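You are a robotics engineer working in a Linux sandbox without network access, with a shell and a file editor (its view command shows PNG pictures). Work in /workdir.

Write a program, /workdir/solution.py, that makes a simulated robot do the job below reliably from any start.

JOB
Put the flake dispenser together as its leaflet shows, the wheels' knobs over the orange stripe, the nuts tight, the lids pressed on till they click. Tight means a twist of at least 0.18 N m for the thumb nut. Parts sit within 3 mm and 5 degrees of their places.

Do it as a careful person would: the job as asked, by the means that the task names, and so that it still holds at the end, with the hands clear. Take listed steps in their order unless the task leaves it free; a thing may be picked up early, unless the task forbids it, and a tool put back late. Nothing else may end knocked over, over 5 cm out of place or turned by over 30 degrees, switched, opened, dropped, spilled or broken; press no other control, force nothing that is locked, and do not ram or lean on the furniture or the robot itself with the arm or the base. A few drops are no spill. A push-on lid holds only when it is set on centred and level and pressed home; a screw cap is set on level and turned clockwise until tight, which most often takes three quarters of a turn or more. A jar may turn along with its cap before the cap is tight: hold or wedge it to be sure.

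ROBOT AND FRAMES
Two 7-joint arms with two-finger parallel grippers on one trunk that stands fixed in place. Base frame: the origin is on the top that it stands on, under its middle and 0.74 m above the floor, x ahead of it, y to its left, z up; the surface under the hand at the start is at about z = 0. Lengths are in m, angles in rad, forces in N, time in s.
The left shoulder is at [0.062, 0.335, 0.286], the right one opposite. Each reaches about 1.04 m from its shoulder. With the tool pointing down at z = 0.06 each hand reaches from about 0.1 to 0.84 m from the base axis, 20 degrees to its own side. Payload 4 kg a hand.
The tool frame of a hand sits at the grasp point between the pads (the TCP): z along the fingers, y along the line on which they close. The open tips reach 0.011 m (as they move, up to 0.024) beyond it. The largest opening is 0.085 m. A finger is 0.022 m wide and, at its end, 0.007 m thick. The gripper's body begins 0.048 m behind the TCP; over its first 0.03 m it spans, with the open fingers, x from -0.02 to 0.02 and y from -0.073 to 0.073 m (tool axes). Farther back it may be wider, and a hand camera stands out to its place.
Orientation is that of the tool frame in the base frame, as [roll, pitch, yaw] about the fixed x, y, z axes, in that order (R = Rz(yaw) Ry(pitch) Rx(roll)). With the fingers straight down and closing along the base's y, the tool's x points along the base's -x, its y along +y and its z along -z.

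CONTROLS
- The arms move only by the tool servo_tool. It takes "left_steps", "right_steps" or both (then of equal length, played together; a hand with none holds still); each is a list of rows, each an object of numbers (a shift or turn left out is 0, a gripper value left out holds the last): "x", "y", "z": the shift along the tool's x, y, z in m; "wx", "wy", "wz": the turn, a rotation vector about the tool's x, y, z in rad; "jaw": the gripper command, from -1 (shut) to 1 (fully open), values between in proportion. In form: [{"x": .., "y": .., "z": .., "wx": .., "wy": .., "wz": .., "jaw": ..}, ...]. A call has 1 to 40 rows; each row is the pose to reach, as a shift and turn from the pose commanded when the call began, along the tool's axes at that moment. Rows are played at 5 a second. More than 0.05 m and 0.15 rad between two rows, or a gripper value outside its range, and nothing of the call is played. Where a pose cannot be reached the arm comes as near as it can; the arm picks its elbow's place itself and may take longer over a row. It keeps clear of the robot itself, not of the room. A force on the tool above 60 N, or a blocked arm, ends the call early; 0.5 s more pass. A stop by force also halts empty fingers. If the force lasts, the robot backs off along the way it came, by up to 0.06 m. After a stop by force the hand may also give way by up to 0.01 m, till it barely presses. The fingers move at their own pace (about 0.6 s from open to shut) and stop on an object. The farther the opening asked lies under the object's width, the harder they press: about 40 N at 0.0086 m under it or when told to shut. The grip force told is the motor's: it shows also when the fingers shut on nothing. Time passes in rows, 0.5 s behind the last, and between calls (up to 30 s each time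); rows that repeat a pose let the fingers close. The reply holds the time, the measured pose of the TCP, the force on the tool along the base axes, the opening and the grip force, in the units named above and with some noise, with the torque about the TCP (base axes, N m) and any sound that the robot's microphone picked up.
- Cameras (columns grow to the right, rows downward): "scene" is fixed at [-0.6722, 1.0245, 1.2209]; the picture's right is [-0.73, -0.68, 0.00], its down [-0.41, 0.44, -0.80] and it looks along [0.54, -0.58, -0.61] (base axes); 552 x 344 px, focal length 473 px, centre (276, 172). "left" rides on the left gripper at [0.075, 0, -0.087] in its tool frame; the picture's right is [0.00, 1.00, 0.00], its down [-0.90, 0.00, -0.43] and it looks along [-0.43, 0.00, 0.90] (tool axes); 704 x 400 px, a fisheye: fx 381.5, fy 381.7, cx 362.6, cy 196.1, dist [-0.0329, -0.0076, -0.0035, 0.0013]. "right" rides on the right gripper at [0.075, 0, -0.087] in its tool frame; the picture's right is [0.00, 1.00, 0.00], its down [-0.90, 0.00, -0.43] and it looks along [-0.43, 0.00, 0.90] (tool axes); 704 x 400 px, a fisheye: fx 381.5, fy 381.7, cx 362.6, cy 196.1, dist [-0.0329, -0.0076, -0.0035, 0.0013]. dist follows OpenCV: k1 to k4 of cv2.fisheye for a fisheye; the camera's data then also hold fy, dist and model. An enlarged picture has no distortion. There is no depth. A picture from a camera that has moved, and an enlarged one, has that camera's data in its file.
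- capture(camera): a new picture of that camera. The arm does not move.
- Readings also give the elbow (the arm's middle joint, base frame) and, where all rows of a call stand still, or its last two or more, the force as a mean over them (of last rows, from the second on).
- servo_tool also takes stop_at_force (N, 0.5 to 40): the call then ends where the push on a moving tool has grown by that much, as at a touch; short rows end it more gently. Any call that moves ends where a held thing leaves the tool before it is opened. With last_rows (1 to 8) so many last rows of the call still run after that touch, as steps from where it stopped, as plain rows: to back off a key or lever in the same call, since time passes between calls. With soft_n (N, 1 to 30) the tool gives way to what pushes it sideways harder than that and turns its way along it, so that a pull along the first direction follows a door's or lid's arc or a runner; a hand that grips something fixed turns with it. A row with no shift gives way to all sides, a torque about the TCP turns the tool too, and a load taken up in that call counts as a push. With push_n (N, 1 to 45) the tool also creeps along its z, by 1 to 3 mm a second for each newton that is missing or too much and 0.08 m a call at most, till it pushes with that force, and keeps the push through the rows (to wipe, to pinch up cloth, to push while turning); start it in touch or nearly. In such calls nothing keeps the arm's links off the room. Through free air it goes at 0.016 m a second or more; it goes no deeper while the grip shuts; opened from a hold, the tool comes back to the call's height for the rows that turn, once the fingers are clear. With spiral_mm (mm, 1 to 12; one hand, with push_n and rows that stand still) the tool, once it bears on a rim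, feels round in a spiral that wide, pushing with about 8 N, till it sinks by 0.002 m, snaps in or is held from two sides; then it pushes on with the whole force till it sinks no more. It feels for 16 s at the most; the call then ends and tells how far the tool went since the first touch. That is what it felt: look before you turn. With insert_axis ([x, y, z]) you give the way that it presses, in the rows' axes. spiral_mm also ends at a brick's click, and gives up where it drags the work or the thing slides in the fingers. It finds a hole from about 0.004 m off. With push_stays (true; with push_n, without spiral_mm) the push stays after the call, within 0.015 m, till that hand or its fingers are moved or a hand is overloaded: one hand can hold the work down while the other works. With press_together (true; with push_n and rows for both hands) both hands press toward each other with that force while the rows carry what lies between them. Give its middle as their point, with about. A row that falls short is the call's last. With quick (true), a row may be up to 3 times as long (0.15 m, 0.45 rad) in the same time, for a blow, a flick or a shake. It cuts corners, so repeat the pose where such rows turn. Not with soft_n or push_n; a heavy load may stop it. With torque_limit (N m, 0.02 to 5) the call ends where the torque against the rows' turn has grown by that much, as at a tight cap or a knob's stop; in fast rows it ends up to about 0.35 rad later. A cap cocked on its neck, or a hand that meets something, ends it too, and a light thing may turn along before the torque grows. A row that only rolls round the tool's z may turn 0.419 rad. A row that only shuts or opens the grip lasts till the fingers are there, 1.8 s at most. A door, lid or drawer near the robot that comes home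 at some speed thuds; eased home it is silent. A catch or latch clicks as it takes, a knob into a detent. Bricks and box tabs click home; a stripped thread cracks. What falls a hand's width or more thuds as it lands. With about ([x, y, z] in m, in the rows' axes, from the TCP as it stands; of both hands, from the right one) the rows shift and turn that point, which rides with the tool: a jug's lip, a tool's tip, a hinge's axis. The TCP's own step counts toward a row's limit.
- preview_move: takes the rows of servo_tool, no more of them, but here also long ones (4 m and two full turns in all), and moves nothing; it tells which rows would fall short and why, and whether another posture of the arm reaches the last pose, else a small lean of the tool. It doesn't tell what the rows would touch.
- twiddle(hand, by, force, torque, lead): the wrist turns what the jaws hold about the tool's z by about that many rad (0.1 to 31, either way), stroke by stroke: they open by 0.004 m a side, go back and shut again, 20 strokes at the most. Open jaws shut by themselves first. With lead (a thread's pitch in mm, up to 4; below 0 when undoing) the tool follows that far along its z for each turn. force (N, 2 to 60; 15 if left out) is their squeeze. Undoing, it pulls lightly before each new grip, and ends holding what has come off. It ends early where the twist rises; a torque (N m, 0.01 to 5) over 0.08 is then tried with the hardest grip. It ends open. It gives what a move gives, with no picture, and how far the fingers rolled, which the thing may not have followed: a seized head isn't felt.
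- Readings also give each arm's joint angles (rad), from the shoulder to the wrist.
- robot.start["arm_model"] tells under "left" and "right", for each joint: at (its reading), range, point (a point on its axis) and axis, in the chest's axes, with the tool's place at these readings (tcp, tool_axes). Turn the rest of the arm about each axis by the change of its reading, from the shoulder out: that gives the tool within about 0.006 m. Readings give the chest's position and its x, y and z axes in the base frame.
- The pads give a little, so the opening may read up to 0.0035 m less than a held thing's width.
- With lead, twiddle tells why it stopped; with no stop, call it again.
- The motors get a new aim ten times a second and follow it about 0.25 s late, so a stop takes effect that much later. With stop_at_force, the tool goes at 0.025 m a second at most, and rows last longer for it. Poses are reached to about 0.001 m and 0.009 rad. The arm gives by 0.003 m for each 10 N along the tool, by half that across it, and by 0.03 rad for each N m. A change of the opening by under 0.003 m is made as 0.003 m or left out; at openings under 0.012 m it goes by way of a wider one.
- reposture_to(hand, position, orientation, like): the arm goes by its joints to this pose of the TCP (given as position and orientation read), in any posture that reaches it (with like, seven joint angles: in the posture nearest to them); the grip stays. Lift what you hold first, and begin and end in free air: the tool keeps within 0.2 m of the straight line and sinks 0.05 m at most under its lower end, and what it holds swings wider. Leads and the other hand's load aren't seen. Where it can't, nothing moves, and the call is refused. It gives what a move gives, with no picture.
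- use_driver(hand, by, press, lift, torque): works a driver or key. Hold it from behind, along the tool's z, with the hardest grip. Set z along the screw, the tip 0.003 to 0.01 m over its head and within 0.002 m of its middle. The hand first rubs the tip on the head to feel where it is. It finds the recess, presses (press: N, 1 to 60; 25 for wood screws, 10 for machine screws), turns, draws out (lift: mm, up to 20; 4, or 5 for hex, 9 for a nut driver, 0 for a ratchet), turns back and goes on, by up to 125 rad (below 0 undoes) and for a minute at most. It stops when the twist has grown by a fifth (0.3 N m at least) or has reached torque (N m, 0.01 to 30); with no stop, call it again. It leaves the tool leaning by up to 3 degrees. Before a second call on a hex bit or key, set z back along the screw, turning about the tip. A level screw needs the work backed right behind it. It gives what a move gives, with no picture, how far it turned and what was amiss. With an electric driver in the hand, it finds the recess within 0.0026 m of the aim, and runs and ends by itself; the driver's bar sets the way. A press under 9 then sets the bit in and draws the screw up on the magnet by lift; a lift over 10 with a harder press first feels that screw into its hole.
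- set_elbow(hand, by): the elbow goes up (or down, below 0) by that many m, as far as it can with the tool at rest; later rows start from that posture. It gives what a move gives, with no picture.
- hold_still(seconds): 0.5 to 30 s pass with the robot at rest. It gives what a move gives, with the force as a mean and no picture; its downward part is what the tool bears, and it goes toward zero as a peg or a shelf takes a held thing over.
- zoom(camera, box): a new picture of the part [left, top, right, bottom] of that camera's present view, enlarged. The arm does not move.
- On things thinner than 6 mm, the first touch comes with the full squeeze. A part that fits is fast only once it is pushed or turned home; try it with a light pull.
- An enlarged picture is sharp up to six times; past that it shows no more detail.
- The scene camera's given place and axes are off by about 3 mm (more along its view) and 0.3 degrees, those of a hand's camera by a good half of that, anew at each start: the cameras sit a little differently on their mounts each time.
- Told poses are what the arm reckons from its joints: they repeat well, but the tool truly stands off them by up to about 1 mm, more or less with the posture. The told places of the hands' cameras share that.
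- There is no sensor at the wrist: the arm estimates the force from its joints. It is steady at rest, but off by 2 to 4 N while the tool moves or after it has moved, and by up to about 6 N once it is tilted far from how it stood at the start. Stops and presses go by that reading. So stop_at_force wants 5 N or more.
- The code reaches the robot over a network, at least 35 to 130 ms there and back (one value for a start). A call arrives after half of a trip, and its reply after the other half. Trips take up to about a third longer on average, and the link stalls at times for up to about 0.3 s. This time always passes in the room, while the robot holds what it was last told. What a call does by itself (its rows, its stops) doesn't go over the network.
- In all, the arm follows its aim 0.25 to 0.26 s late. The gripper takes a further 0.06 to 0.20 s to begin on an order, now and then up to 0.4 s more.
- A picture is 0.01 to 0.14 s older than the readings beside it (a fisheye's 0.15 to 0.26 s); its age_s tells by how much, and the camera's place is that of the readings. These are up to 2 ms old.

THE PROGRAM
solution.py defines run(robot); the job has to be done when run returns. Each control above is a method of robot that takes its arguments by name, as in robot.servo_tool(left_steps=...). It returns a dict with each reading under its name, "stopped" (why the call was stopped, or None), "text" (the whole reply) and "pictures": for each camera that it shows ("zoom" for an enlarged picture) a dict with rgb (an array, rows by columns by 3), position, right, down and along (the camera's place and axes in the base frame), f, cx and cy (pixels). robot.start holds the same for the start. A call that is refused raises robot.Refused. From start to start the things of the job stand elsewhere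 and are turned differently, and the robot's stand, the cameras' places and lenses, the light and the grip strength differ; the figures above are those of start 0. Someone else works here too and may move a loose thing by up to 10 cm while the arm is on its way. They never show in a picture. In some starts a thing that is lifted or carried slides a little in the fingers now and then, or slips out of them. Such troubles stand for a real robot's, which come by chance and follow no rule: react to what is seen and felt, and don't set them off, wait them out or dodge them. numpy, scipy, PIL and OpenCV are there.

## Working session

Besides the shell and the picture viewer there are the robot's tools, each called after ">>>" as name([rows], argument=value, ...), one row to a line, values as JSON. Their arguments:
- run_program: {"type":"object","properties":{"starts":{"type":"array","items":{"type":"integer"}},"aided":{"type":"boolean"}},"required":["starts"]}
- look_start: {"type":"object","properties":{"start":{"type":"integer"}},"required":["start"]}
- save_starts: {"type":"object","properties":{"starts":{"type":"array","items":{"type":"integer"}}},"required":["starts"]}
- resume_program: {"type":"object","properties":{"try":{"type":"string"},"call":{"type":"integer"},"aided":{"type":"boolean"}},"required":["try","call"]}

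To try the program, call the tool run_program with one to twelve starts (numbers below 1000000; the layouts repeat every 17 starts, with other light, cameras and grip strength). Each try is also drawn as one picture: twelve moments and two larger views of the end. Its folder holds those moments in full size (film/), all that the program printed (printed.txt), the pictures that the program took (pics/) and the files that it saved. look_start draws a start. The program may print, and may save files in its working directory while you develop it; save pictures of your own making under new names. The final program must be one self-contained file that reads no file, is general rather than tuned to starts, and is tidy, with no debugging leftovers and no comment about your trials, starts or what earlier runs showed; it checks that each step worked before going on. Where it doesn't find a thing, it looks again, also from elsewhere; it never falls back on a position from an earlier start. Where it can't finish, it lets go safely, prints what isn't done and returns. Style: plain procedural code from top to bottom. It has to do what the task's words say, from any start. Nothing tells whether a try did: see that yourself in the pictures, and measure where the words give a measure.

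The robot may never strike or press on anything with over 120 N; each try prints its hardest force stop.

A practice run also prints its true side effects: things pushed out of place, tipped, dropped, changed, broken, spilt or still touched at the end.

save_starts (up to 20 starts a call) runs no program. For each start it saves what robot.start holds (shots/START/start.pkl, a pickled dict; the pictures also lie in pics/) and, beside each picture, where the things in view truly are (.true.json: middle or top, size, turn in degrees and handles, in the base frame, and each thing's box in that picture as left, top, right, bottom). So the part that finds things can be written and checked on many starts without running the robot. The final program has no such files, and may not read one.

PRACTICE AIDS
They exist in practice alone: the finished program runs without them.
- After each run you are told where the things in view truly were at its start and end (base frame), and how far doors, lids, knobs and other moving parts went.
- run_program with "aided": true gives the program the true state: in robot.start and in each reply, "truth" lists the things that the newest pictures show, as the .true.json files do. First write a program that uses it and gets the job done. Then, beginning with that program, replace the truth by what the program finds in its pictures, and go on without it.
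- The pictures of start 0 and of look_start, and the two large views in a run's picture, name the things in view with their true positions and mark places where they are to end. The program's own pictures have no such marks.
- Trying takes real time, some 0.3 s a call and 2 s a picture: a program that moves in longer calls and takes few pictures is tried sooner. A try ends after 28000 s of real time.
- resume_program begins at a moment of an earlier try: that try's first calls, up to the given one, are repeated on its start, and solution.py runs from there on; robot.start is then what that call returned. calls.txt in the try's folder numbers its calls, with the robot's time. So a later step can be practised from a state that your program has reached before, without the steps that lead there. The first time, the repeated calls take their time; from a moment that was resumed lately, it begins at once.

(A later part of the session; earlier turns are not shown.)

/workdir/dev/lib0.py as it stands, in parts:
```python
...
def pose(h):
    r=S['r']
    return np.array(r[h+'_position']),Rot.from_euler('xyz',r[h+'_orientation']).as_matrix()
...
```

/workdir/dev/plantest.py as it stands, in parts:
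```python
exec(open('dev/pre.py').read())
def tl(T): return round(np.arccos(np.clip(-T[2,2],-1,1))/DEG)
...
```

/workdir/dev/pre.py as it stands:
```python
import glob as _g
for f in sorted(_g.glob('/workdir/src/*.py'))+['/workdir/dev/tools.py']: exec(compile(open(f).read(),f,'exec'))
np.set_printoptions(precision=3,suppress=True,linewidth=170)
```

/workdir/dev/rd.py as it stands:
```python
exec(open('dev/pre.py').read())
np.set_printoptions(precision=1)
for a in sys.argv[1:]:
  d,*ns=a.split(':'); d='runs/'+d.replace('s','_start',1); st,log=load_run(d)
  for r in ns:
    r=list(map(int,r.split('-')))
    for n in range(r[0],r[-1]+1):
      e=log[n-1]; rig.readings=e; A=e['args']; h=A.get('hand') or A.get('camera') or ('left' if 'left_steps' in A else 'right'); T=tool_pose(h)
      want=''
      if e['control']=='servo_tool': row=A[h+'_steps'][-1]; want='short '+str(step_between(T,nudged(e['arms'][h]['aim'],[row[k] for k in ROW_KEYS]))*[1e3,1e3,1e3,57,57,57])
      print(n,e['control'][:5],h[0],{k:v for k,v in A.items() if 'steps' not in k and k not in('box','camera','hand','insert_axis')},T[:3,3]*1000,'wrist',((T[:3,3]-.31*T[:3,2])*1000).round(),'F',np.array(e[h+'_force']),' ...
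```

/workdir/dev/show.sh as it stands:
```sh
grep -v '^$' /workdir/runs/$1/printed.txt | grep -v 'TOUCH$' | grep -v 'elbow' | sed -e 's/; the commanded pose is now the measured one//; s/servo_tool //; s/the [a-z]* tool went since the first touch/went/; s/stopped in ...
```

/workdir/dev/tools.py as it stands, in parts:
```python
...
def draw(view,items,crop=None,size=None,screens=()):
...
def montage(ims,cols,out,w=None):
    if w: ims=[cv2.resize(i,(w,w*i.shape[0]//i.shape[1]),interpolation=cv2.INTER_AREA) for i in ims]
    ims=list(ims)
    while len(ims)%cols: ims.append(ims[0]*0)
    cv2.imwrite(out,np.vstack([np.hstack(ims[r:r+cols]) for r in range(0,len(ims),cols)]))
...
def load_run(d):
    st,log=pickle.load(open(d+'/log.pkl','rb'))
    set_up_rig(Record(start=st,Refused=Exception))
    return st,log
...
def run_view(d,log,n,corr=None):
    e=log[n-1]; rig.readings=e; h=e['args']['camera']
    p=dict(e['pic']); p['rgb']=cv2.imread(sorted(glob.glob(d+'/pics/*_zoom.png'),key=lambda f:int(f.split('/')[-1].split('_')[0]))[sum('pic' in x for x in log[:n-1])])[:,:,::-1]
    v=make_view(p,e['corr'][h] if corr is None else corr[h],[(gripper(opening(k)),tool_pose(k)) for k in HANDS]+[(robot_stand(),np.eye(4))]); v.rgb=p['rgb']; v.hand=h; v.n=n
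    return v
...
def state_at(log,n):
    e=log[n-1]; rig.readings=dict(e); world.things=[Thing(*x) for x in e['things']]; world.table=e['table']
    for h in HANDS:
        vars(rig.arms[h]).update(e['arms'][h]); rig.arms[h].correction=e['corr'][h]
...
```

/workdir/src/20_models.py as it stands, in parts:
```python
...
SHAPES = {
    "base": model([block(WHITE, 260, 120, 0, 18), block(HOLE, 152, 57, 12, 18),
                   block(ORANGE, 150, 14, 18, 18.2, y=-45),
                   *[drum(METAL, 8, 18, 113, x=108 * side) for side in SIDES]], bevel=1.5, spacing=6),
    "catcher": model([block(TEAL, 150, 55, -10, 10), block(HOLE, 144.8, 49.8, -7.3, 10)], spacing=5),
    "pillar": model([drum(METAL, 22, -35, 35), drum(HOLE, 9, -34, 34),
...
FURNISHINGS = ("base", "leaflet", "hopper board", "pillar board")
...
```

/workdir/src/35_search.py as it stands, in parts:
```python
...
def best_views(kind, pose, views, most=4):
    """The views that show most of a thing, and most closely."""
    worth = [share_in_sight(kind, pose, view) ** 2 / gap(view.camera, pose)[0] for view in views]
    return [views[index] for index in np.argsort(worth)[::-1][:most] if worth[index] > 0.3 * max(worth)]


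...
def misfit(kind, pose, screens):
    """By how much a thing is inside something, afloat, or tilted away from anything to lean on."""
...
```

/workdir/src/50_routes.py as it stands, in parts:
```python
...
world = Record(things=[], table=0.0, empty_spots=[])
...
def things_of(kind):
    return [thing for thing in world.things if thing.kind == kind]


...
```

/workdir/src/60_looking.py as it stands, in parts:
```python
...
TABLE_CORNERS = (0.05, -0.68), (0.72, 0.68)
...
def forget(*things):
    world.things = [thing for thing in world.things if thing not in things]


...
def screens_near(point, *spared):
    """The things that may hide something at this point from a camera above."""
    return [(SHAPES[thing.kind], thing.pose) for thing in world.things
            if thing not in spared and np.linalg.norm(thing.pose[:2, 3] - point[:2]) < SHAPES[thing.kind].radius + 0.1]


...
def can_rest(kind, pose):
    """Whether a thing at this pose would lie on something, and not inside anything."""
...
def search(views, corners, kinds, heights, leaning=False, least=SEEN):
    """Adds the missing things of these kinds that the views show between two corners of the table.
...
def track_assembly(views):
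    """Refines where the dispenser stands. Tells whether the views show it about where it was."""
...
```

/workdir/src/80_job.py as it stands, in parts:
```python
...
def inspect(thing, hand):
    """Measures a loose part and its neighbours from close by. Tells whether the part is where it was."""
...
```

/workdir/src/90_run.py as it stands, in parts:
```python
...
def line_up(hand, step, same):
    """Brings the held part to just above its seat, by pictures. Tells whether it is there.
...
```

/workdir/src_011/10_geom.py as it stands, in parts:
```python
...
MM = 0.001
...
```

```bash
cd /workdir && cat > dev/brief.sh <<'E'
sh /workdir/dev/show.sh $1 300 | grep -v 'still_there.*True\|track_assembly.*True\|line_up.*True\|inspect.*True\|twiddle fingers rolled: [0-9.]* | strokes: [0-9]*$' | grep -v 'measure_hold.*\[ *\(-\?[01]\.[0-9]* *\)\{6\}\]' | sed -e 's/ \. -> None//; s/ -> None//; s/ \. / /g; s/out of reach, approached as far as the arm can/OOR/; s/it sank and bears again, or is held from two sides/SANK/' | awk -v a=${2:-0} -v b=${3:-99999} '$1+0>=a && $1+0<=b' | cut -c1-${4:-130}
E
sh dev/brief.sh 013_start102 60 | head -50
```

```text
 73 203 pick catcher@[364 303 15] plan(right c8 t0/0 w55/75) -> True w 54.8 
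 82 221 lower right [ 0.2 -0.1 -1.1 0.1 -0.2 0.2] 
 83 221 sink right catcher+0 -> True [ 0.5 -0.1 -1. 0.1 0. 0.2] 
 86 224 look_at_seat right catcher -> catcher@[306 23 21] [ 1.8 -0.2 -0. -0. -0. 0.1] sc 0.80/0.80 
 86 224 build_in catcher+0 -> True cpu6
 101 271 search [pillar@[ 339 -467 24]] cpu6
 101 271 find_near [ 310 -436 41] cpu7
 101 271 inspect pillar@[ 310 -436 41] right -> False [ 0. 0. 0. 0. -0. 0.] tilt 0 cpu9
 116 327 search [pillar@[ 340 -460 2]] cpu6
 116 327 find_near [ 339 -467 24] cpu8
 116 327 inspect pillar@[ 339 -467 24] right -> False [0. 0. 0. 0. 0. 0.] tilt 90 cpu10
 134 417 pick pillar@[438 127 6] plan(left c27 t15/75 w22/42) -> True w 20.5 
 139 430 lower left [ 0.6 -0.4 -0.8 -0.1 -0.2 0.2] 
 141 432 holding left -> False 
 141 432 put_down left . -> True 
 144 454 !! refused reposture_to it found no way there; nothing moved
 144 454 reposture left -> False 
 147 460 !! refused reposture_to it found no way there; nothing moved
 147 460 reposture left -> False 
 149 465 !! refused reposture_to it found no way there; nothing moved
 149 465 reposture left -> False 
 151 469 !! refused reposture_to it found no way there; nothing moved
 151 469 reposture left -> False 
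 158 484 pick pillar@[ 440 -160 33] plan(right c3 t0/0 w22/42) -> True w 21.9 
 158 484 !! refused reposture_to it found no way there; nothing moved
 158 484 reposture left -> False 
 160 489 !! refused reposture_to it found no way there; nothing moved
 160 489 reposture left -> False 
 166 498 lower right [ 0.2 -0.2 -0.7 0.3 -0. -0.1] 
 167 498 sink right pillar-108 -> True [-0. -0. -0.9 0.2 0.2 -0.1] 
 170 502 look_at_seat right pillar -> pillar@[197 32 52] [ 0.1 0.6 0. -0. -0. -0. ] sc 0.83/0.83 
 170 502 build_in pillar-108 -> True cpu119
 170 502 !! refused reposture_to it found no way there; nothing moved
 170 502 reposture left -> False 
 173 539 !! refused reposture_to it found no way there; nothing moved
 173 539 reposture left -> False 
 175 544 !! refused reposture_to it found no way there; nothing moved
 175 544 reposture left -> False 
 177 549 make_room pillar@[ 336 -460 2] pillar+108 cpu149
 177 549 !! refused reposture_to it found no way there; nothing moved
 177 549 reposture left -> False 
 179 582 !! refused reposture_to it found no way there; nothing moved
 179 582 reposture left -> False 
 181 587 !! refused reposture_to it found no way there; nothing moved
 181 587 reposture left -> False 
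 183 592 make_room pillar@[ 334 -459 -2] pillar+108 cpu157
 183 592 !! refused reposture_to it found no way there; nothing moved
 183 592 reposture left -> False 
 185 625 !! refused reposture_to it found no way there; nothing moved
 185 625 reposture left -> False 
```

```bash
cd /workdir && cat > dev/cands.py <<'E'
exec(open('dev/pre.py').read())
d='runs/'+sys.argv[1].replace('s','_start',1); kind=sys.argv[2]; st,log=load_run(d)
n0=next(n for n,e in enumerate(log) if e['things']); corr=log[n0]['corr']
views=[run_view(d,log,n+1,corr) for n,e in enumerate(log[:n0]) if 'pic' in e]; state_at(log,n0+1)
print(len(views),'views; table',world.table,[(x.kind,(x.pose[:3,3]*1000).round().tolist()) for x in world.things if x.kind in FURNISHINGS+(kind,)])
forget(*things_of(kind)); _c=credit
def credit(k,p,s):
    r=_c(k,p,s); print((p[:3,3]*1000).round(),p[:3,2].round(2),'%.2f %.2f'%(s,r),'mis %.1f'%(1000*misfit(k,p,screens_near(p[:3,3]))),can_rest(k,p),len(best_views(k,p,views))); return r
search(views, TABLE_CORNERS, [kind], (-MM, 24 * MM))
E
python3 dev/cands.py 013s102 pillar; python3 dev/cands.py 013s103 pillar
```

```text
18 views; table -0.0022859470238836377 [('base', [305.0, 23.0, -1.0]), ('leaflet', [598.0, 13.0, 139.0]), ('hopper board', [351.0, -340.0, -2.0]), ('pillar board', [369.0, 303.0, -2.0]), ('pillar', [438.0, 127.0, 9.0]), ('pillar', [310.0, -436.0, 41.0])]
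[438. 127.   9.] [ 0.06 -1.   -0.  ] 0.81 0.81 mis 0.7 True 4
[302. -26.  17.] [ 1.   -0.08  0.  ] 0.70 0.55 mis 9.0 False 4
[267. -24.  17.] [ 1.   -0.08 -0.  ] 0.70 0.55 mis 8.6 False 4
[324. -28.  16.] [ 1.   -0.08 -0.  ] 0.69 0.54 mis 8.4 False 4
[340. -29.  13.] [ 0.99 -0.08 -0.15] 0.66 0.47 mis 9.0 False 4
[ 445. -639.   30.] [-0.  0.  1.] 0.38 0.34 mis 2.7 True 1
[ 310. -436.   41.] [0. 0. 1.] 0.37 0.37 mis 0.7 True 4
[384. 459.  42.] [ 0. -0.  1.] 0.36 0.21 mis 9.3 False 4
[ 337. -441.   61.] [ 0. -0.  1.] 0.29 0.29 mis 0.7 True 4
[ 320. -636.   32.] [0. 0. 1.] 0.26 0.26 mis 0.2 True 2
18 views; table -0.005335046599371899 [('base', [299.0, -95.0, -5.0]), ('leaflet', [271.0, 460.0, 125.0]), ('hopper board', [318.0, -416.0, -5.0]), ('pillar board', [370.0, 251.0, -6.0]), ('pillar', [275.0, 133.0, 38.0]), ('pillar', [616.0, 93.0, 29.0])]
[275. 133.  38.] [-0. -0.  1.] 0.83 0.83 mis 0.4 True 4
[540.  43.  41.] [-0.02  0.03  1.  ] 0.71 0.52 mis 75.9 False 2
[355. -68.  11.] [ 0.22  0.97 -0.  ] 0.68 0.53 mis 8.8 False 4
[ 343. -122.   11.] [ 0.23  0.97 -0.  ] 0.63 0.48 mis 8.8 False 4
[ 338. -143.   10.] [-0.22 -0.97 -0.  ] 0.62 0.47 mis 8.8 False 4
[349. -96.  11.] [ 0.23  0.97 -0.  ] 0.62 0.47 mis 9.0 False 4
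[523.  52.  15.] [ 0.06 -1.   -0.  ] 0.58 0.43 mis 9.8 False 3
[635.  66.  46.] [ 0.08 -0.05  1.  ] 0.56 0.37 mis 1000.0 False 1
[605. 119.  60.] [-0. -0.  1.] 0.54 0.39 mis 30.6 False 2
[616.  93.  29.] [-0.  0.  1.] 0.51 0.51 mis 0.5 True 2
```

```bash
cd /workdir && cat > /tmp/l.py <<'E'
exec(open('dev/pre.py').read())
ims=[]
for s in (102,103,104,106,107,108,110,112,113,114,117):
    d='runs/013_start%d'%s; st,log=load_run(d); n0=next(n for n,e in enumerate(log) if e['things']); corr=log[n0]['corr']
    ns=[n+1 for n,e in enumerate(log[:n0]) if 'pic' in e]; state_at(log,n0+1); L=things_of('leaflet')
    print(s,len(ns),[(x.pose[:3,3].round(3).tolist(),x.pose[:3,2].round(2).tolist()) for x in L])
    ims.append(draw(run_view(d,log,ns[6],corr),[(SHAPES['leaflet'],x.pose) for x in L]))
    if s==103: ims.append(draw(run_view(d,log,ns[0],corr),[(SHAPES['leaflet'],x.pose) for x in L]))
montage(ims,4,'v/a.png',300)
E
python3 /tmp/l.py
```

```text
102 18 [([0.598, 0.013, 0.139], [-0.82, 0.05, 0.57])]
103 18 [([0.271, 0.46, 0.125], [0.08, 0.82, 0.57])]
104 18 [([0.613, 0.016, 0.138], [-0.83, -0.01, 0.56])]
106 18 [([0.625, 0.107, 0.131], [-0.82, -0.09, 0.57])]
107 18 [([0.588, -0.013, 0.131], [-0.82, -0.01, 0.58])]
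108 18 [([0.636, 0.027, 0.129], [-0.82, -0.03, 0.57])]
110 18 [([0.578, -0.1, 0.126], [-0.82, 0.05, 0.57])]
112 18 [([0.523, -0.233, 0.141], [-0.82, 0.15, 0.55])]
113 18 [([0.558, 0.146, 0.134], [-0.82, -0.06, 0.57])]
114 18 [([0.544, 0.064, 0.131], [-0.81, -0.04, 0.58])]
117 18 [([0.639, -0.029, 0.133], [-0.82, 0.04, 0.58])]
```

View /workdir/v/a.png

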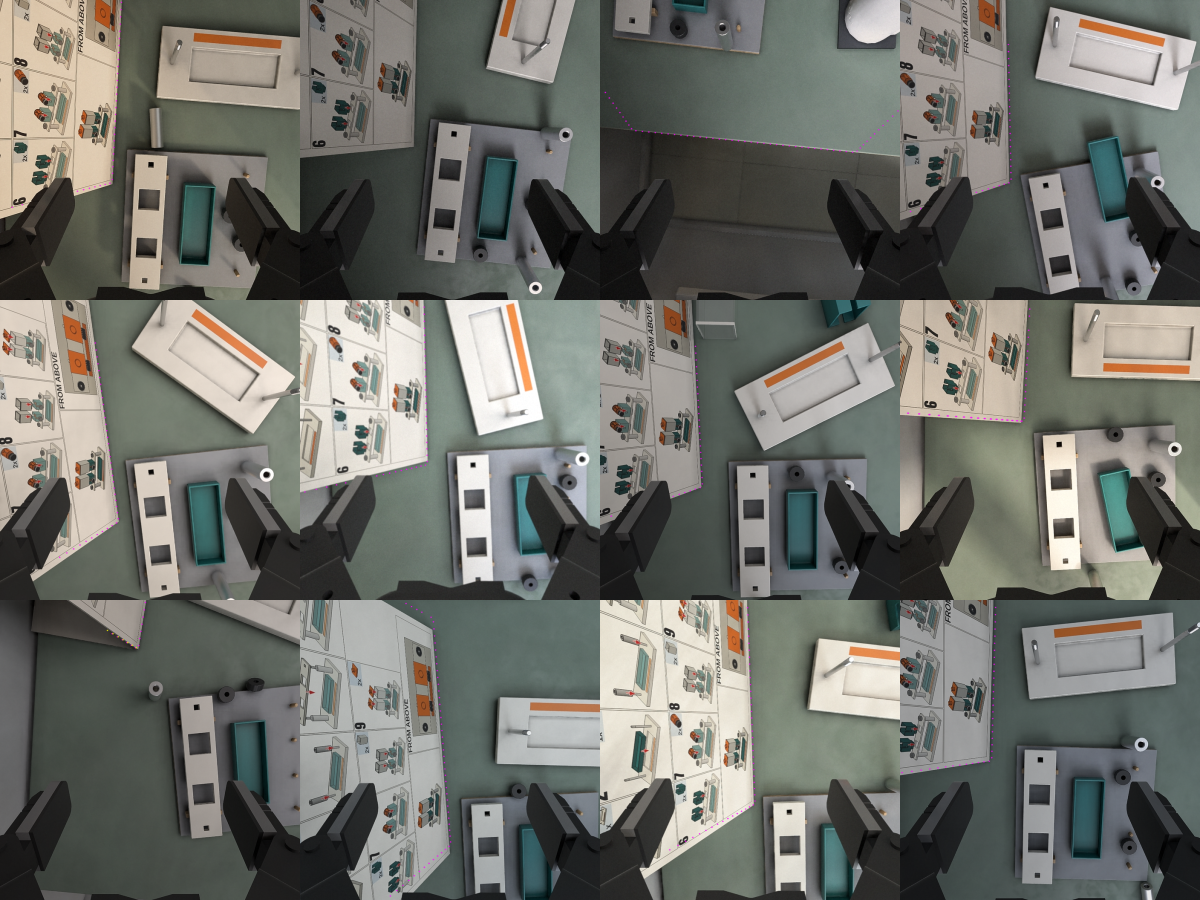

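```bash
cd /workdir && sh dev/brief.sh 013_start113 60 | grep -v "lower\|look_at.*sc 0.[7-9]\|sink.*True" | sed -n 6,34p; python3 dev/rd.py 013s102:138-144 | grep -v zoom | sed -e 's/  */ /g' | cut -c1-190
```

```text
 146 358 build_in pillar+108 -> True cpu3
 161 395 pick plate@[379 383 21] plan(left c6 t15/15 w56/76) -> True w 56.1 
 172 415 # went: [-0.0035, -0.0002, -0.0261] | SANK
 176 418 build_in plate+0 -> True cpu5
 191 450 pick nut@[324 240 4] plan(left c7 t14/0 w28/48) -> True w 27.9 
 212 651 # twiddle fingers rolled: 3.822 | strokes: 4 | stopped: the twist at the wrist rose to the torque asked for
 222 671 look_at_seat left nut -> nut@[129 137 99] [ 0.4 4.9 0. -0.2 -0.7 -0. ] sc 0.23/0.83 
 222 671 tighten nut@[128 133 106] -> False 
 234 711 reposture left -> True 
 243 733 # the held thing left the tool
 250 760 # left hand OOR: row 2 (row 2: the arm would meet the robot's body; short by 0.005 m and 0.0 rad)
 250 760 move left . . . . . . . . . . . . . . . . . . . . . . . . . . . . . . . . . . -> fell short 
 252 763 # left hand OOR: row 1 (row 1: the arm would meet the robot's body; short by 0.005 m and 0.0 rad)
 252 763 move left . -> fell short 
 252 763 travel left -> False 
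 259 784 search [nut@[108 139 99]] cpu8
 259 784 find_near [128 139 204] cpu9
 259 784 holding right -> False cpu9
 259 784 pick nut@[129 138 99] plan(right c5 t0/0 w28/48) -> False w 36.7 cpu9
 279 850 pick nut@[108 139 98] plan(right c6 t0/0 w28/48) -> True w 27.2 
 281 856 # the force on the tool passed its limit at 97 N (the readings are from after the stop)
 285 863 measure_hold right [-4.3 0.1 10.8 -0. 8.4 0. ] sc 0.34/0.88 
 285 863 track_assembly -> False [ 0. 0. 0. -0. 0. 0.] sc 0.08/0.08 
 286 866 # the left upper arm leant on something, up to 9 N | heard: thud, thud | stopped in row 11 (right hand): the held thing l
 286 866 travel right -> False 
 291 878 search [base@[ 90 147 -5]] 
 291 878 find_assembly -> True 
 291 878 line_up right nut-108 -> False [-146.6 17.2 0.2 0. 0. -79.3] 
 292 880 find_near [ 90 139 289] 
138 servo l {'stop_at_force': 10} [ 431.3 -144.1 73.9] wrist [280. 116. 150.] F [-3.3 1.8 -1.2] w20.5 short [ 0.4 0.4 0.2 -0.2 0.2 -0. ] [ 0.9 1.2 0.2 2.2 0.2 -1.6 -0.1]
139 servo l {'stop_at_force': 8} [ 431.5 -145. 58.4] wrist [280. 115. 132.] F [-3.1 2.6 4. ] w20.5 short [-3.2 0.2 0.2 -0.2 -0.2 -0.1] [ 0.9 1.2 0.2 2.2 0.2 -1.6 -0.1]
140 servo l {} [ 431.6 -144.9 58.3] wrist [280. 115. 132.] F [-2.3 2. 0.3] w31.6 short [-0.2 0.2 0. -0.2 -0.1 -0. ] [ 0.9 1.2 0.2 2.2 0.2 -1.6 -0.1]
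141 servo l {} [ 414.1 -115.1 63.9] wrist [262. 145. 138.] F [-2.9 0.6 -1.3] w31.6 short [ 2.6 -0.1 -0.1 -0.2 -0.1 -0.1] [ 0.9 1.2 0.2 2.3 0.3 -1.8 -0.1]
142 servo l {} [622.4 199.8 268.6] wrist [401. 275. 472.] F [-0.7 2.2 0.1] w31.6 short [-1.3 -0.1 -1.1 0.1 0.1 0. ] [ 0.3 0.3 0.2 2.1 1.3 -0.2 -0.8]
143 servo l {} [234.4 552.7 278.3] wrist [228. 541. 588.] F [ 0.9 1.8 -2.2] w31.6 short [-0.6 0.6 -0.5 -0.1 -0.1 -0.3] [ 0.7 0.3 2. 2. 2.8 -1.2 -1.7]
144 servo l {} [211.3 540.9 285.4] wrist [211. 540. 595.] F [-1.2 0.6 -0.1] w31.6 short [-1.3 1. -0.3 -0.1 -0. -0.2] [ 0.8 0.3 2.1 2. 2.8 -1.3 -1.7]
```

```bash
cd /workdir && wc -l src/*.py && cat src/10_geom.py src/20_models.py
```

```text
  178 src/10_geom.py
  120 src/20_models.py
  198 src/30_vision.py
  229 src/35_search.py
  175 src/40_motion.py
  152 src/50_routes.py
  228 src/60_looking.py
  123 src/70_plan.py
  147 src/80_job.py
  299 src/90_run.py
 1849 total
"""Assembles the flake dispenser with two arms, guided by the hand cameras.

Every thing on the table is modelled as boxes and cylinders. The models are found in
pictures by their edges and colours, and the same models serve to plan grasps that touch
nothing else. Poses are 4 x 4 matrices in the base frame, in metres.
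"""
from dataclasses import dataclass
from functools import lru_cache
from itertools import product
from types import SimpleNamespace as Record

import cv2
import numpy as np
from scipy import ndimage
from scipy.spatial.transform import Rotation

MM = 0.001
DEG = np.pi / 180
X, Y, Z = np.eye(3)


# ---------------------------------------------------------------- poses

def shift(x=0.0, y=0.0, z=0.0):
    pose = np.eye(4)
    pose[:3, 3] = x, y, z
    return pose


def turn(vector):
    pose = np.eye(4)
    pose[:3, :3] = cv2.Rodrigues(np.asarray(vector, float))[0]
    return pose


def inverse(pose):
    return np.linalg.inv(pose)


def carry(pose, points):
    return points @ pose[:3, :3].T + pose[:3, 3]


def unit(vectors):
    return vectors / (np.linalg.norm(vectors, axis=-1, keepdims=True) + 1e-12)


def nudged(pose, step):
    """The pose after a shift and a turn (six numbers) along its own axes."""
    return pose @ shift(*step[:3]) @ turn(step[3:])


def step_between(start, end):
    """The shift and turn, along the axes of start, that lead to end."""
    change = inverse(start) @ end
    return np.r_[change[:3, 3], Rotation.from_matrix(change[:3, :3]).as_rotvec()]


def gap(start, end):
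    """Distance and angle between two poses."""
    step = step_between(start, end)
    return np.linalg.norm(step[:3]), np.linalg.norm(step[3:])


def raised(pose, height):
    return shift(z=height) @ pose


# ---------------------------------------------------------------- solid models

HOLE, CLEAR, HAZE, METAL, GREY, WOOD, WHITE, BLACK, TEAL, ORANGE = range(10)


def block(colour, length, width, bottom, top, x=0, y=0):
    """A box given in mm, as a row: middle, half sizes, roundness, colour."""
    sizes = [x, y, (bottom + top) / 2, length / 2, width / 2, (top - bottom) / 2]
    return [size * MM for size in sizes] + [0, colour]


def drum(colour, diameter, bottom, top, x=0, y=0):
    """A cylinder along z, as a row like that of a block."""
    return block(colour, diameter, diameter, bottom, top, x, y)[:6] + [1, colour]


def distances(solids, points):
    """Signed distance of every point (rows) from every solid (columns)."""
    offset = points[:, None] - solids[:, :3]
    out = np.abs(offset) - solids[:, 3:6]
    drums = solids[:, 6] > 0
    out[:, drums, 0] = np.hypot(offset[:, drums, 0], offset[:, drums, 1]) - solids[drums, 3]
    out[:, drums, 1] = -1
    return np.sqrt((np.maximum(out, 0) ** 2).sum(2)) + np.minimum(out.max(2), 0)


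def clearance(solids, points):
    """Signed distance of every point from the body that the solids and holes make."""
    apart = distances(solids, points)
    holes = solids[:, 7] == HOLE
    return np.maximum(apart[:, ~holes].min(1), -apart[:, holes].min(1, initial=1))


def first_hit(solids, eye, rays, passing=CLEAR):
    """Where each ray first meets material that it cannot pass, in ray lengths; inf where it does not."""
    solids = solids[solids[:, 7] != passing]
    holes, drums = solids[:, 7] == HOLE, solids[:, 6] > 0
    half = solids[:, 3:6] + 1e-6 * holes[:, None]
    start = eye - solids[:, :3]
    slope = 1 / (rays[:, None] + 1e-12)
    enter = -start * slope - half * np.abs(slope)
    leave = -start * slope + half * np.abs(slope)
    flat = (rays[:, :2] ** 2).sum(1, keepdims=True) + 1e-15
    middle = -(rays[:, :2] @ start[drums, :2].T) / flat
    square = middle ** 2 - ((start[drums, :2] ** 2).sum(1) - half[drums, 0] ** 2) / flat
    chord = np.where(square > 0, np.sqrt(np.abs(square)), -1)
    enter[:, drums, :2] = (middle - chord)[..., None]
    leave[:, drums, :2] = (middle + chord)[..., None]
    enter, leave = enter.max(2), leave.min(2)
    probes = np.where(holes, leave, enter) + 1e-7
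    within = (probes[..., None] > enter[:, None]) & (probes[..., None] < leave[:, None])
    filled = within[..., ~holes].any(2) & ~within[..., holes].any(2) & (probes > 0)
    return np.where(filled, probes, np.inf).min(1)


def spread(half, spacing):
    """Evenly spaced places between -1 and 1 on a line of the given half length."""
    count = max(1, round(2 * half / spacing))
    return (np.arange(count) + 0.5) * 2 / count - 1


def sharp_edges(solids, spacing):
    """Points on the edges of a body, with their directions and the solid of each."""
    points, directions, owners = [], [], []
    for owner, solid in enumerate(solids):
        found = []
        if solid[6]:
            for angle, end in product(np.pi * spread(np.pi * solid[3], 0.7 * spacing), (-1, 1)):
                found.append(([np.cos(angle), np.sin(angle), end], [-np.sin(angle), np.cos(angle), 0]))
        else:
            for axis, a, b in product(range(3), (-1, 1), (-1, 1)):
                if solid[3 + axis] > 1.7 * MM:
                    found += [(np.roll([place, a, b], axis), np.roll(X, axis))
                              for place in spread(solid[3 + axis], spacing)]
        points += [solid[:3] + solid[3:6] * place for place, _ in found]
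        directions += [direction for _, direction in found]
        owners += [owner] * len(found)
    points, directions, owners = np.array(points), np.array(directions, float), np.array(owners)
    first = np.where(np.abs(directions[:, 2:]) > 0.5, X, Z)
    second = np.cross(directions, first)
    filled = sum(clearance(solids, points + 0.05 * MM * (a * first + b * second)) < 0
                 for a, b in product((-1, 1), (-1, 1)))
    real = filled % 2 == 1
    return points[real], directions[real], owners[real]


def surface_points(solids, spacing):
    """Points all over the outside of a body, for collision tests."""
    clouds = []
    for solid in solids[solids[:, 7] != HOLE]:
        lines = [np.linspace(-1, 1, int(np.ceil(2 * half / spacing)) + 1) for half in solid[3:6]]
        grid = np.stack(np.meshgrid(*lines), -1).reshape(-1, 3)
        grid = grid[np.abs(grid).max(1) == 1]
        if solid[6]:
            grid[:, :2] = unit(grid[:, :2]) * np.abs(grid[:, :2]).max(1, keepdims=True)
        clouds.append(solid[:3] + grid * solid[3:6])
    points = np.vstack(clouds)
    return points[np.abs(clearance(solids, points)) < 0.6 * MM]


def model(solids, bevel=0.5, spacing=3):
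    solids = np.array(solids, float)
    points, directions, owners = sharp_edges(solids, spacing * MM)
    skin = surface_points(solids, max(4, spacing) * MM)
    middle = (skin.min(0) + skin.max(0)) / 2
    return Record(solids=solids, points=points, directions=directions, owners=owners, skin=skin,
                  bevel=bevel * MM, spacing=spacing * MM, middle=middle,
                  radius=np.linalg.norm(skin - middle, axis=1).max())


# ---------------------------------------------------------------- the things of the job

SIDES = (-1, 1)


def frame(colour, outer, inner, bottom, top, x=0, y=0):
    """A square tube."""
    return [block(colour, outer, outer, bottom, top, x, y), block(HOLE, inner, inner, bottom, top, x, y)]


# The base has its stripe toward -y, a chute its slots along y, a wheel its knob toward -z.
SHAPES = {
    "base": model([block(WHITE, 260, 120, 0, 18), block(HOLE, 152, 57, 12, 18),
                   block(ORANGE, 150, 14, 18, 18.2, y=-45),
                   *[drum(METAL, 8, 18, 113, x=108 * side) for side in SIDES]], bevel=1.5, spacing=6),
    "catcher": model([block(TEAL, 150, 55, -10, 10), block(HOLE, 144.8, 49.8, -7.3, 10)], spacing=5),
    "pillar": model([drum(METAL, 22, -35, 35), drum(HOLE, 9, -34, 34),
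                     drum(HOLE, 11.4, 34, 35), drum(HOLE, 11.4, -35, -34)]),
    "plate": model([block(WHITE, 250, 56, -4, 4),
                    *[block(HOLE, 37.2, 37.2, -4, 4, x=45 * side) for side in SIDES],
                    *[block(HOLE, 9.4, 9.4, -4, 4, x=108 * side) for side in SIDES]], spacing=5),
    "nut": model([drum(BLACK, 27.7, -3.8, 8), drum(BLACK, 17, -8, -3.8), drum(HOLE, 8.4, -8, 8)], spacing=2.5),
    "chute": model([block(TEAL, 52, 52, -17, 35), block(TEAL, 36, 36, -35, -17),
                    block(HOLE, 46.4, 46.4, -14, 35), block(HOLE, 31.8, 31.8, -35, -14),
                    *[block(HOLE, 9.2, 2.8, 1, 35, y=24.6 * side) for side in SIDES]]),
    "wheel": model([drum(BLACK, 31, -41, -26.7), drum(WHITE, 8, -26.7, 40.5), drum(ORANGE, 35, -14.7, 26.5)]),
    "hopper": model([*frame(WHITE, 59.3, 58.3, 43.5, 47), block(CLEAR, 58, 58, -38, 43.5),
                     *frame(WHITE, 44.8, 38.6, -47, -38)], bevel=0.2, spacing=4),
    "lid": model([block(ORANGE, 60, 60, -6.5, -2.5), drum(ORANGE, 22, -2.5, 13),
                  block(ORANGE, 52, 52, -14, -6.5)], bevel=1),
    "pillar board": model([block(GREY, 260, 260, 0, 8),
                           *[block(WOOD, 8, 66, 8, 22, x=85 * side, y=90) for side in SIDES],
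                           *[drum(WOOD, 7, 8, 23, x=x, y=-90) for x in (-97.5, -32.5, 32.5, 97.5)]], spacing=8),
    "hopper board": model([block(GREY, 260, 260, 0, 8),
                           *[row for side in SIDES for row in frame(WOOD, 52, 38, 8, 28, x=90 * side)],
                           *[row for side in SIDES for row in frame(WOOD, 58, 47, 8, 20, x=90 * side, y=90)],
                           *[row for y in (0, 90) for row in frame(WOOD, 60, 54, 8, 18, y=y)],
                           *[block(WOOD, 10, 40, 8, 14, x=x, y=-88) for x in (-89, -51, 51, 89)]], spacing=8),
    "leaflet": model([block(WHITE, 420, 322, -2, 0)], spacing=12),
}
LEAFLET_UP = np.array([0, np.sin(55 * DEG), np.cos(55 * DEG)])

# For each kind: how many there are, how often it repeats in a turn about its z (0: it is round),
# whether it is the same upside down, and which of its axes may point up when it is at rest.
KINDS = {
    "base": Record(count=1, folds=1, flips=False, ups=[Z]),
    "leaflet": Record(count=1, folds=1, flips=False, ups=[LEAFLET_UP]),
    "hopper board": Record(count=1, folds=1, flips=False, ups=[Z]),
    "pillar board": Record(count=1, folds=1, flips=False, ups=[Z]),
    "catcher": Record(count=1, folds=2, flips=False, ups=[Z, -Z, Y]),
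    "plate": Record(count=1, folds=2, flips=True, ups=[Z]),
    "chute": Record(count=2, folds=2, flips=False, ups=[Z, X, Y, -Z]),
    "lid": Record(count=2, folds=4, flips=False, ups=[Z, -Z]),
    "wheel": Record(count=2, folds=0, flips=False, ups=[X, Z]),
    "nut": Record(count=2, folds=0, flips=False, ups=[Z, X, -Z]),
    "hopper": Record(count=2, folds=4, flips=False, ups=[Z, X, -Z]),
    "pillar": Record(count=2, folds=0, flips=True, ups=[Z, X]),
}
FURNISHINGS = ("base", "leaflet", "hopper board", "pillar board")


def standing_on(up, onto=Z):
    """The turn that brings a direction of a model to point up."""
    axis = np.cross(up, onto)
    return turn((unit(axis) if axis.any() else X) * np.arccos(np.clip(up @ onto, -1, 1)))


@lru_cache(maxsize=None)
def symmetries(kind):
    """The turns that leave a thing looking the same."""
    folds = KINDS[kind].folds or 24
    return np.array([turn(X * np.pi * flip) @ turn(Z * 2 * np.pi * fold / folds)
                     for flip in range(1 + KINDS[kind].flips) for fold in range(folds)])


def leaning_ups(kind):
    """The directions of a model that may point up when it leans on something."""
    traits = KINDS[kind]
    arcs = [(side, end) for side in (X, Y)[:1 + (traits.folds == 2)] for end in (Z, -Z)[:2 - traits.flips]]
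    return [unit(first + slope * second) for first, second in arcs + [(X, Y)] * (traits.folds > 0)
            for slope in (0.4, 1, 2.5)]


@lru_cache(maxsize=None)
def gripper_with_gap(millimetres):
    half = millimetres / 2
    tip = fingertip(millimetres * MM) / MM
    solids = [block(BLACK, 66, 84, -142, -66), block(BLACK, 28, 30, -96, -58, x=-34),
              block(BLACK, 70, 34, -124, -79, x=66), block(WHITE, 50, 94, -172, -138, x=55),
              drum(WHITE, 78, -260, -142), drum(WHITE, 110, -355, -260)]
    knuckle = 62 + half * 0.25
    for side in SIDES:
        for length, inner, outer, back, front in [
                (22, half, half + 7.5, tip - 38, tip), (15, half + 7, half + 13.5, tip - 40, tip - 6),
                (35, half + 1, half + 16, tip - 54, tip - 37), (27, half + 10, half + 33, tip - 62, tip - 44),
                (39, min(half, 0.5 * half + 5), 0.5 * half + 48, -72, tip - 54), (27, 0, knuckle, -98, -62)]:
            solids.append(block(BLACK, length, outer - inner, back, front, y=side * (inner + outer) / 2))
    solids = np.array(solids)
    return Record(solids=solids, skin=surface_points(solids, 40 * MM))


def open_pads():
    """The outline of the fully open fingertips, as a hand's own camera sees it."""
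    pads = model([block(GREY, 19.9, 8.4, -27, 10.4, x=-0.95, y=46.85 * side) for side in SIDES], 0.2, 1)
    x, y, z = pads.points.T / MM
    clean = (z > 10) | (z > -15) & ((x > 0) == (abs(y) > 47))
    pads.points, pads.directions, pads.owners = pads.points[clean], pads.directions[clean], pads.owners[clean]
    return pads


def fingertip(width):
    """How far the fingertips reach beyond the TCP at an opening; they swing on links."""
    return np.sqrt(0.0575 ** 2 - (width / 2 - 0.0057) ** 2) - 0.033


def gripper(width):
    """The model of a hand with its camera and wrist, in the tool frame."""
    return gripper_with_gap(round(width / MM))
```

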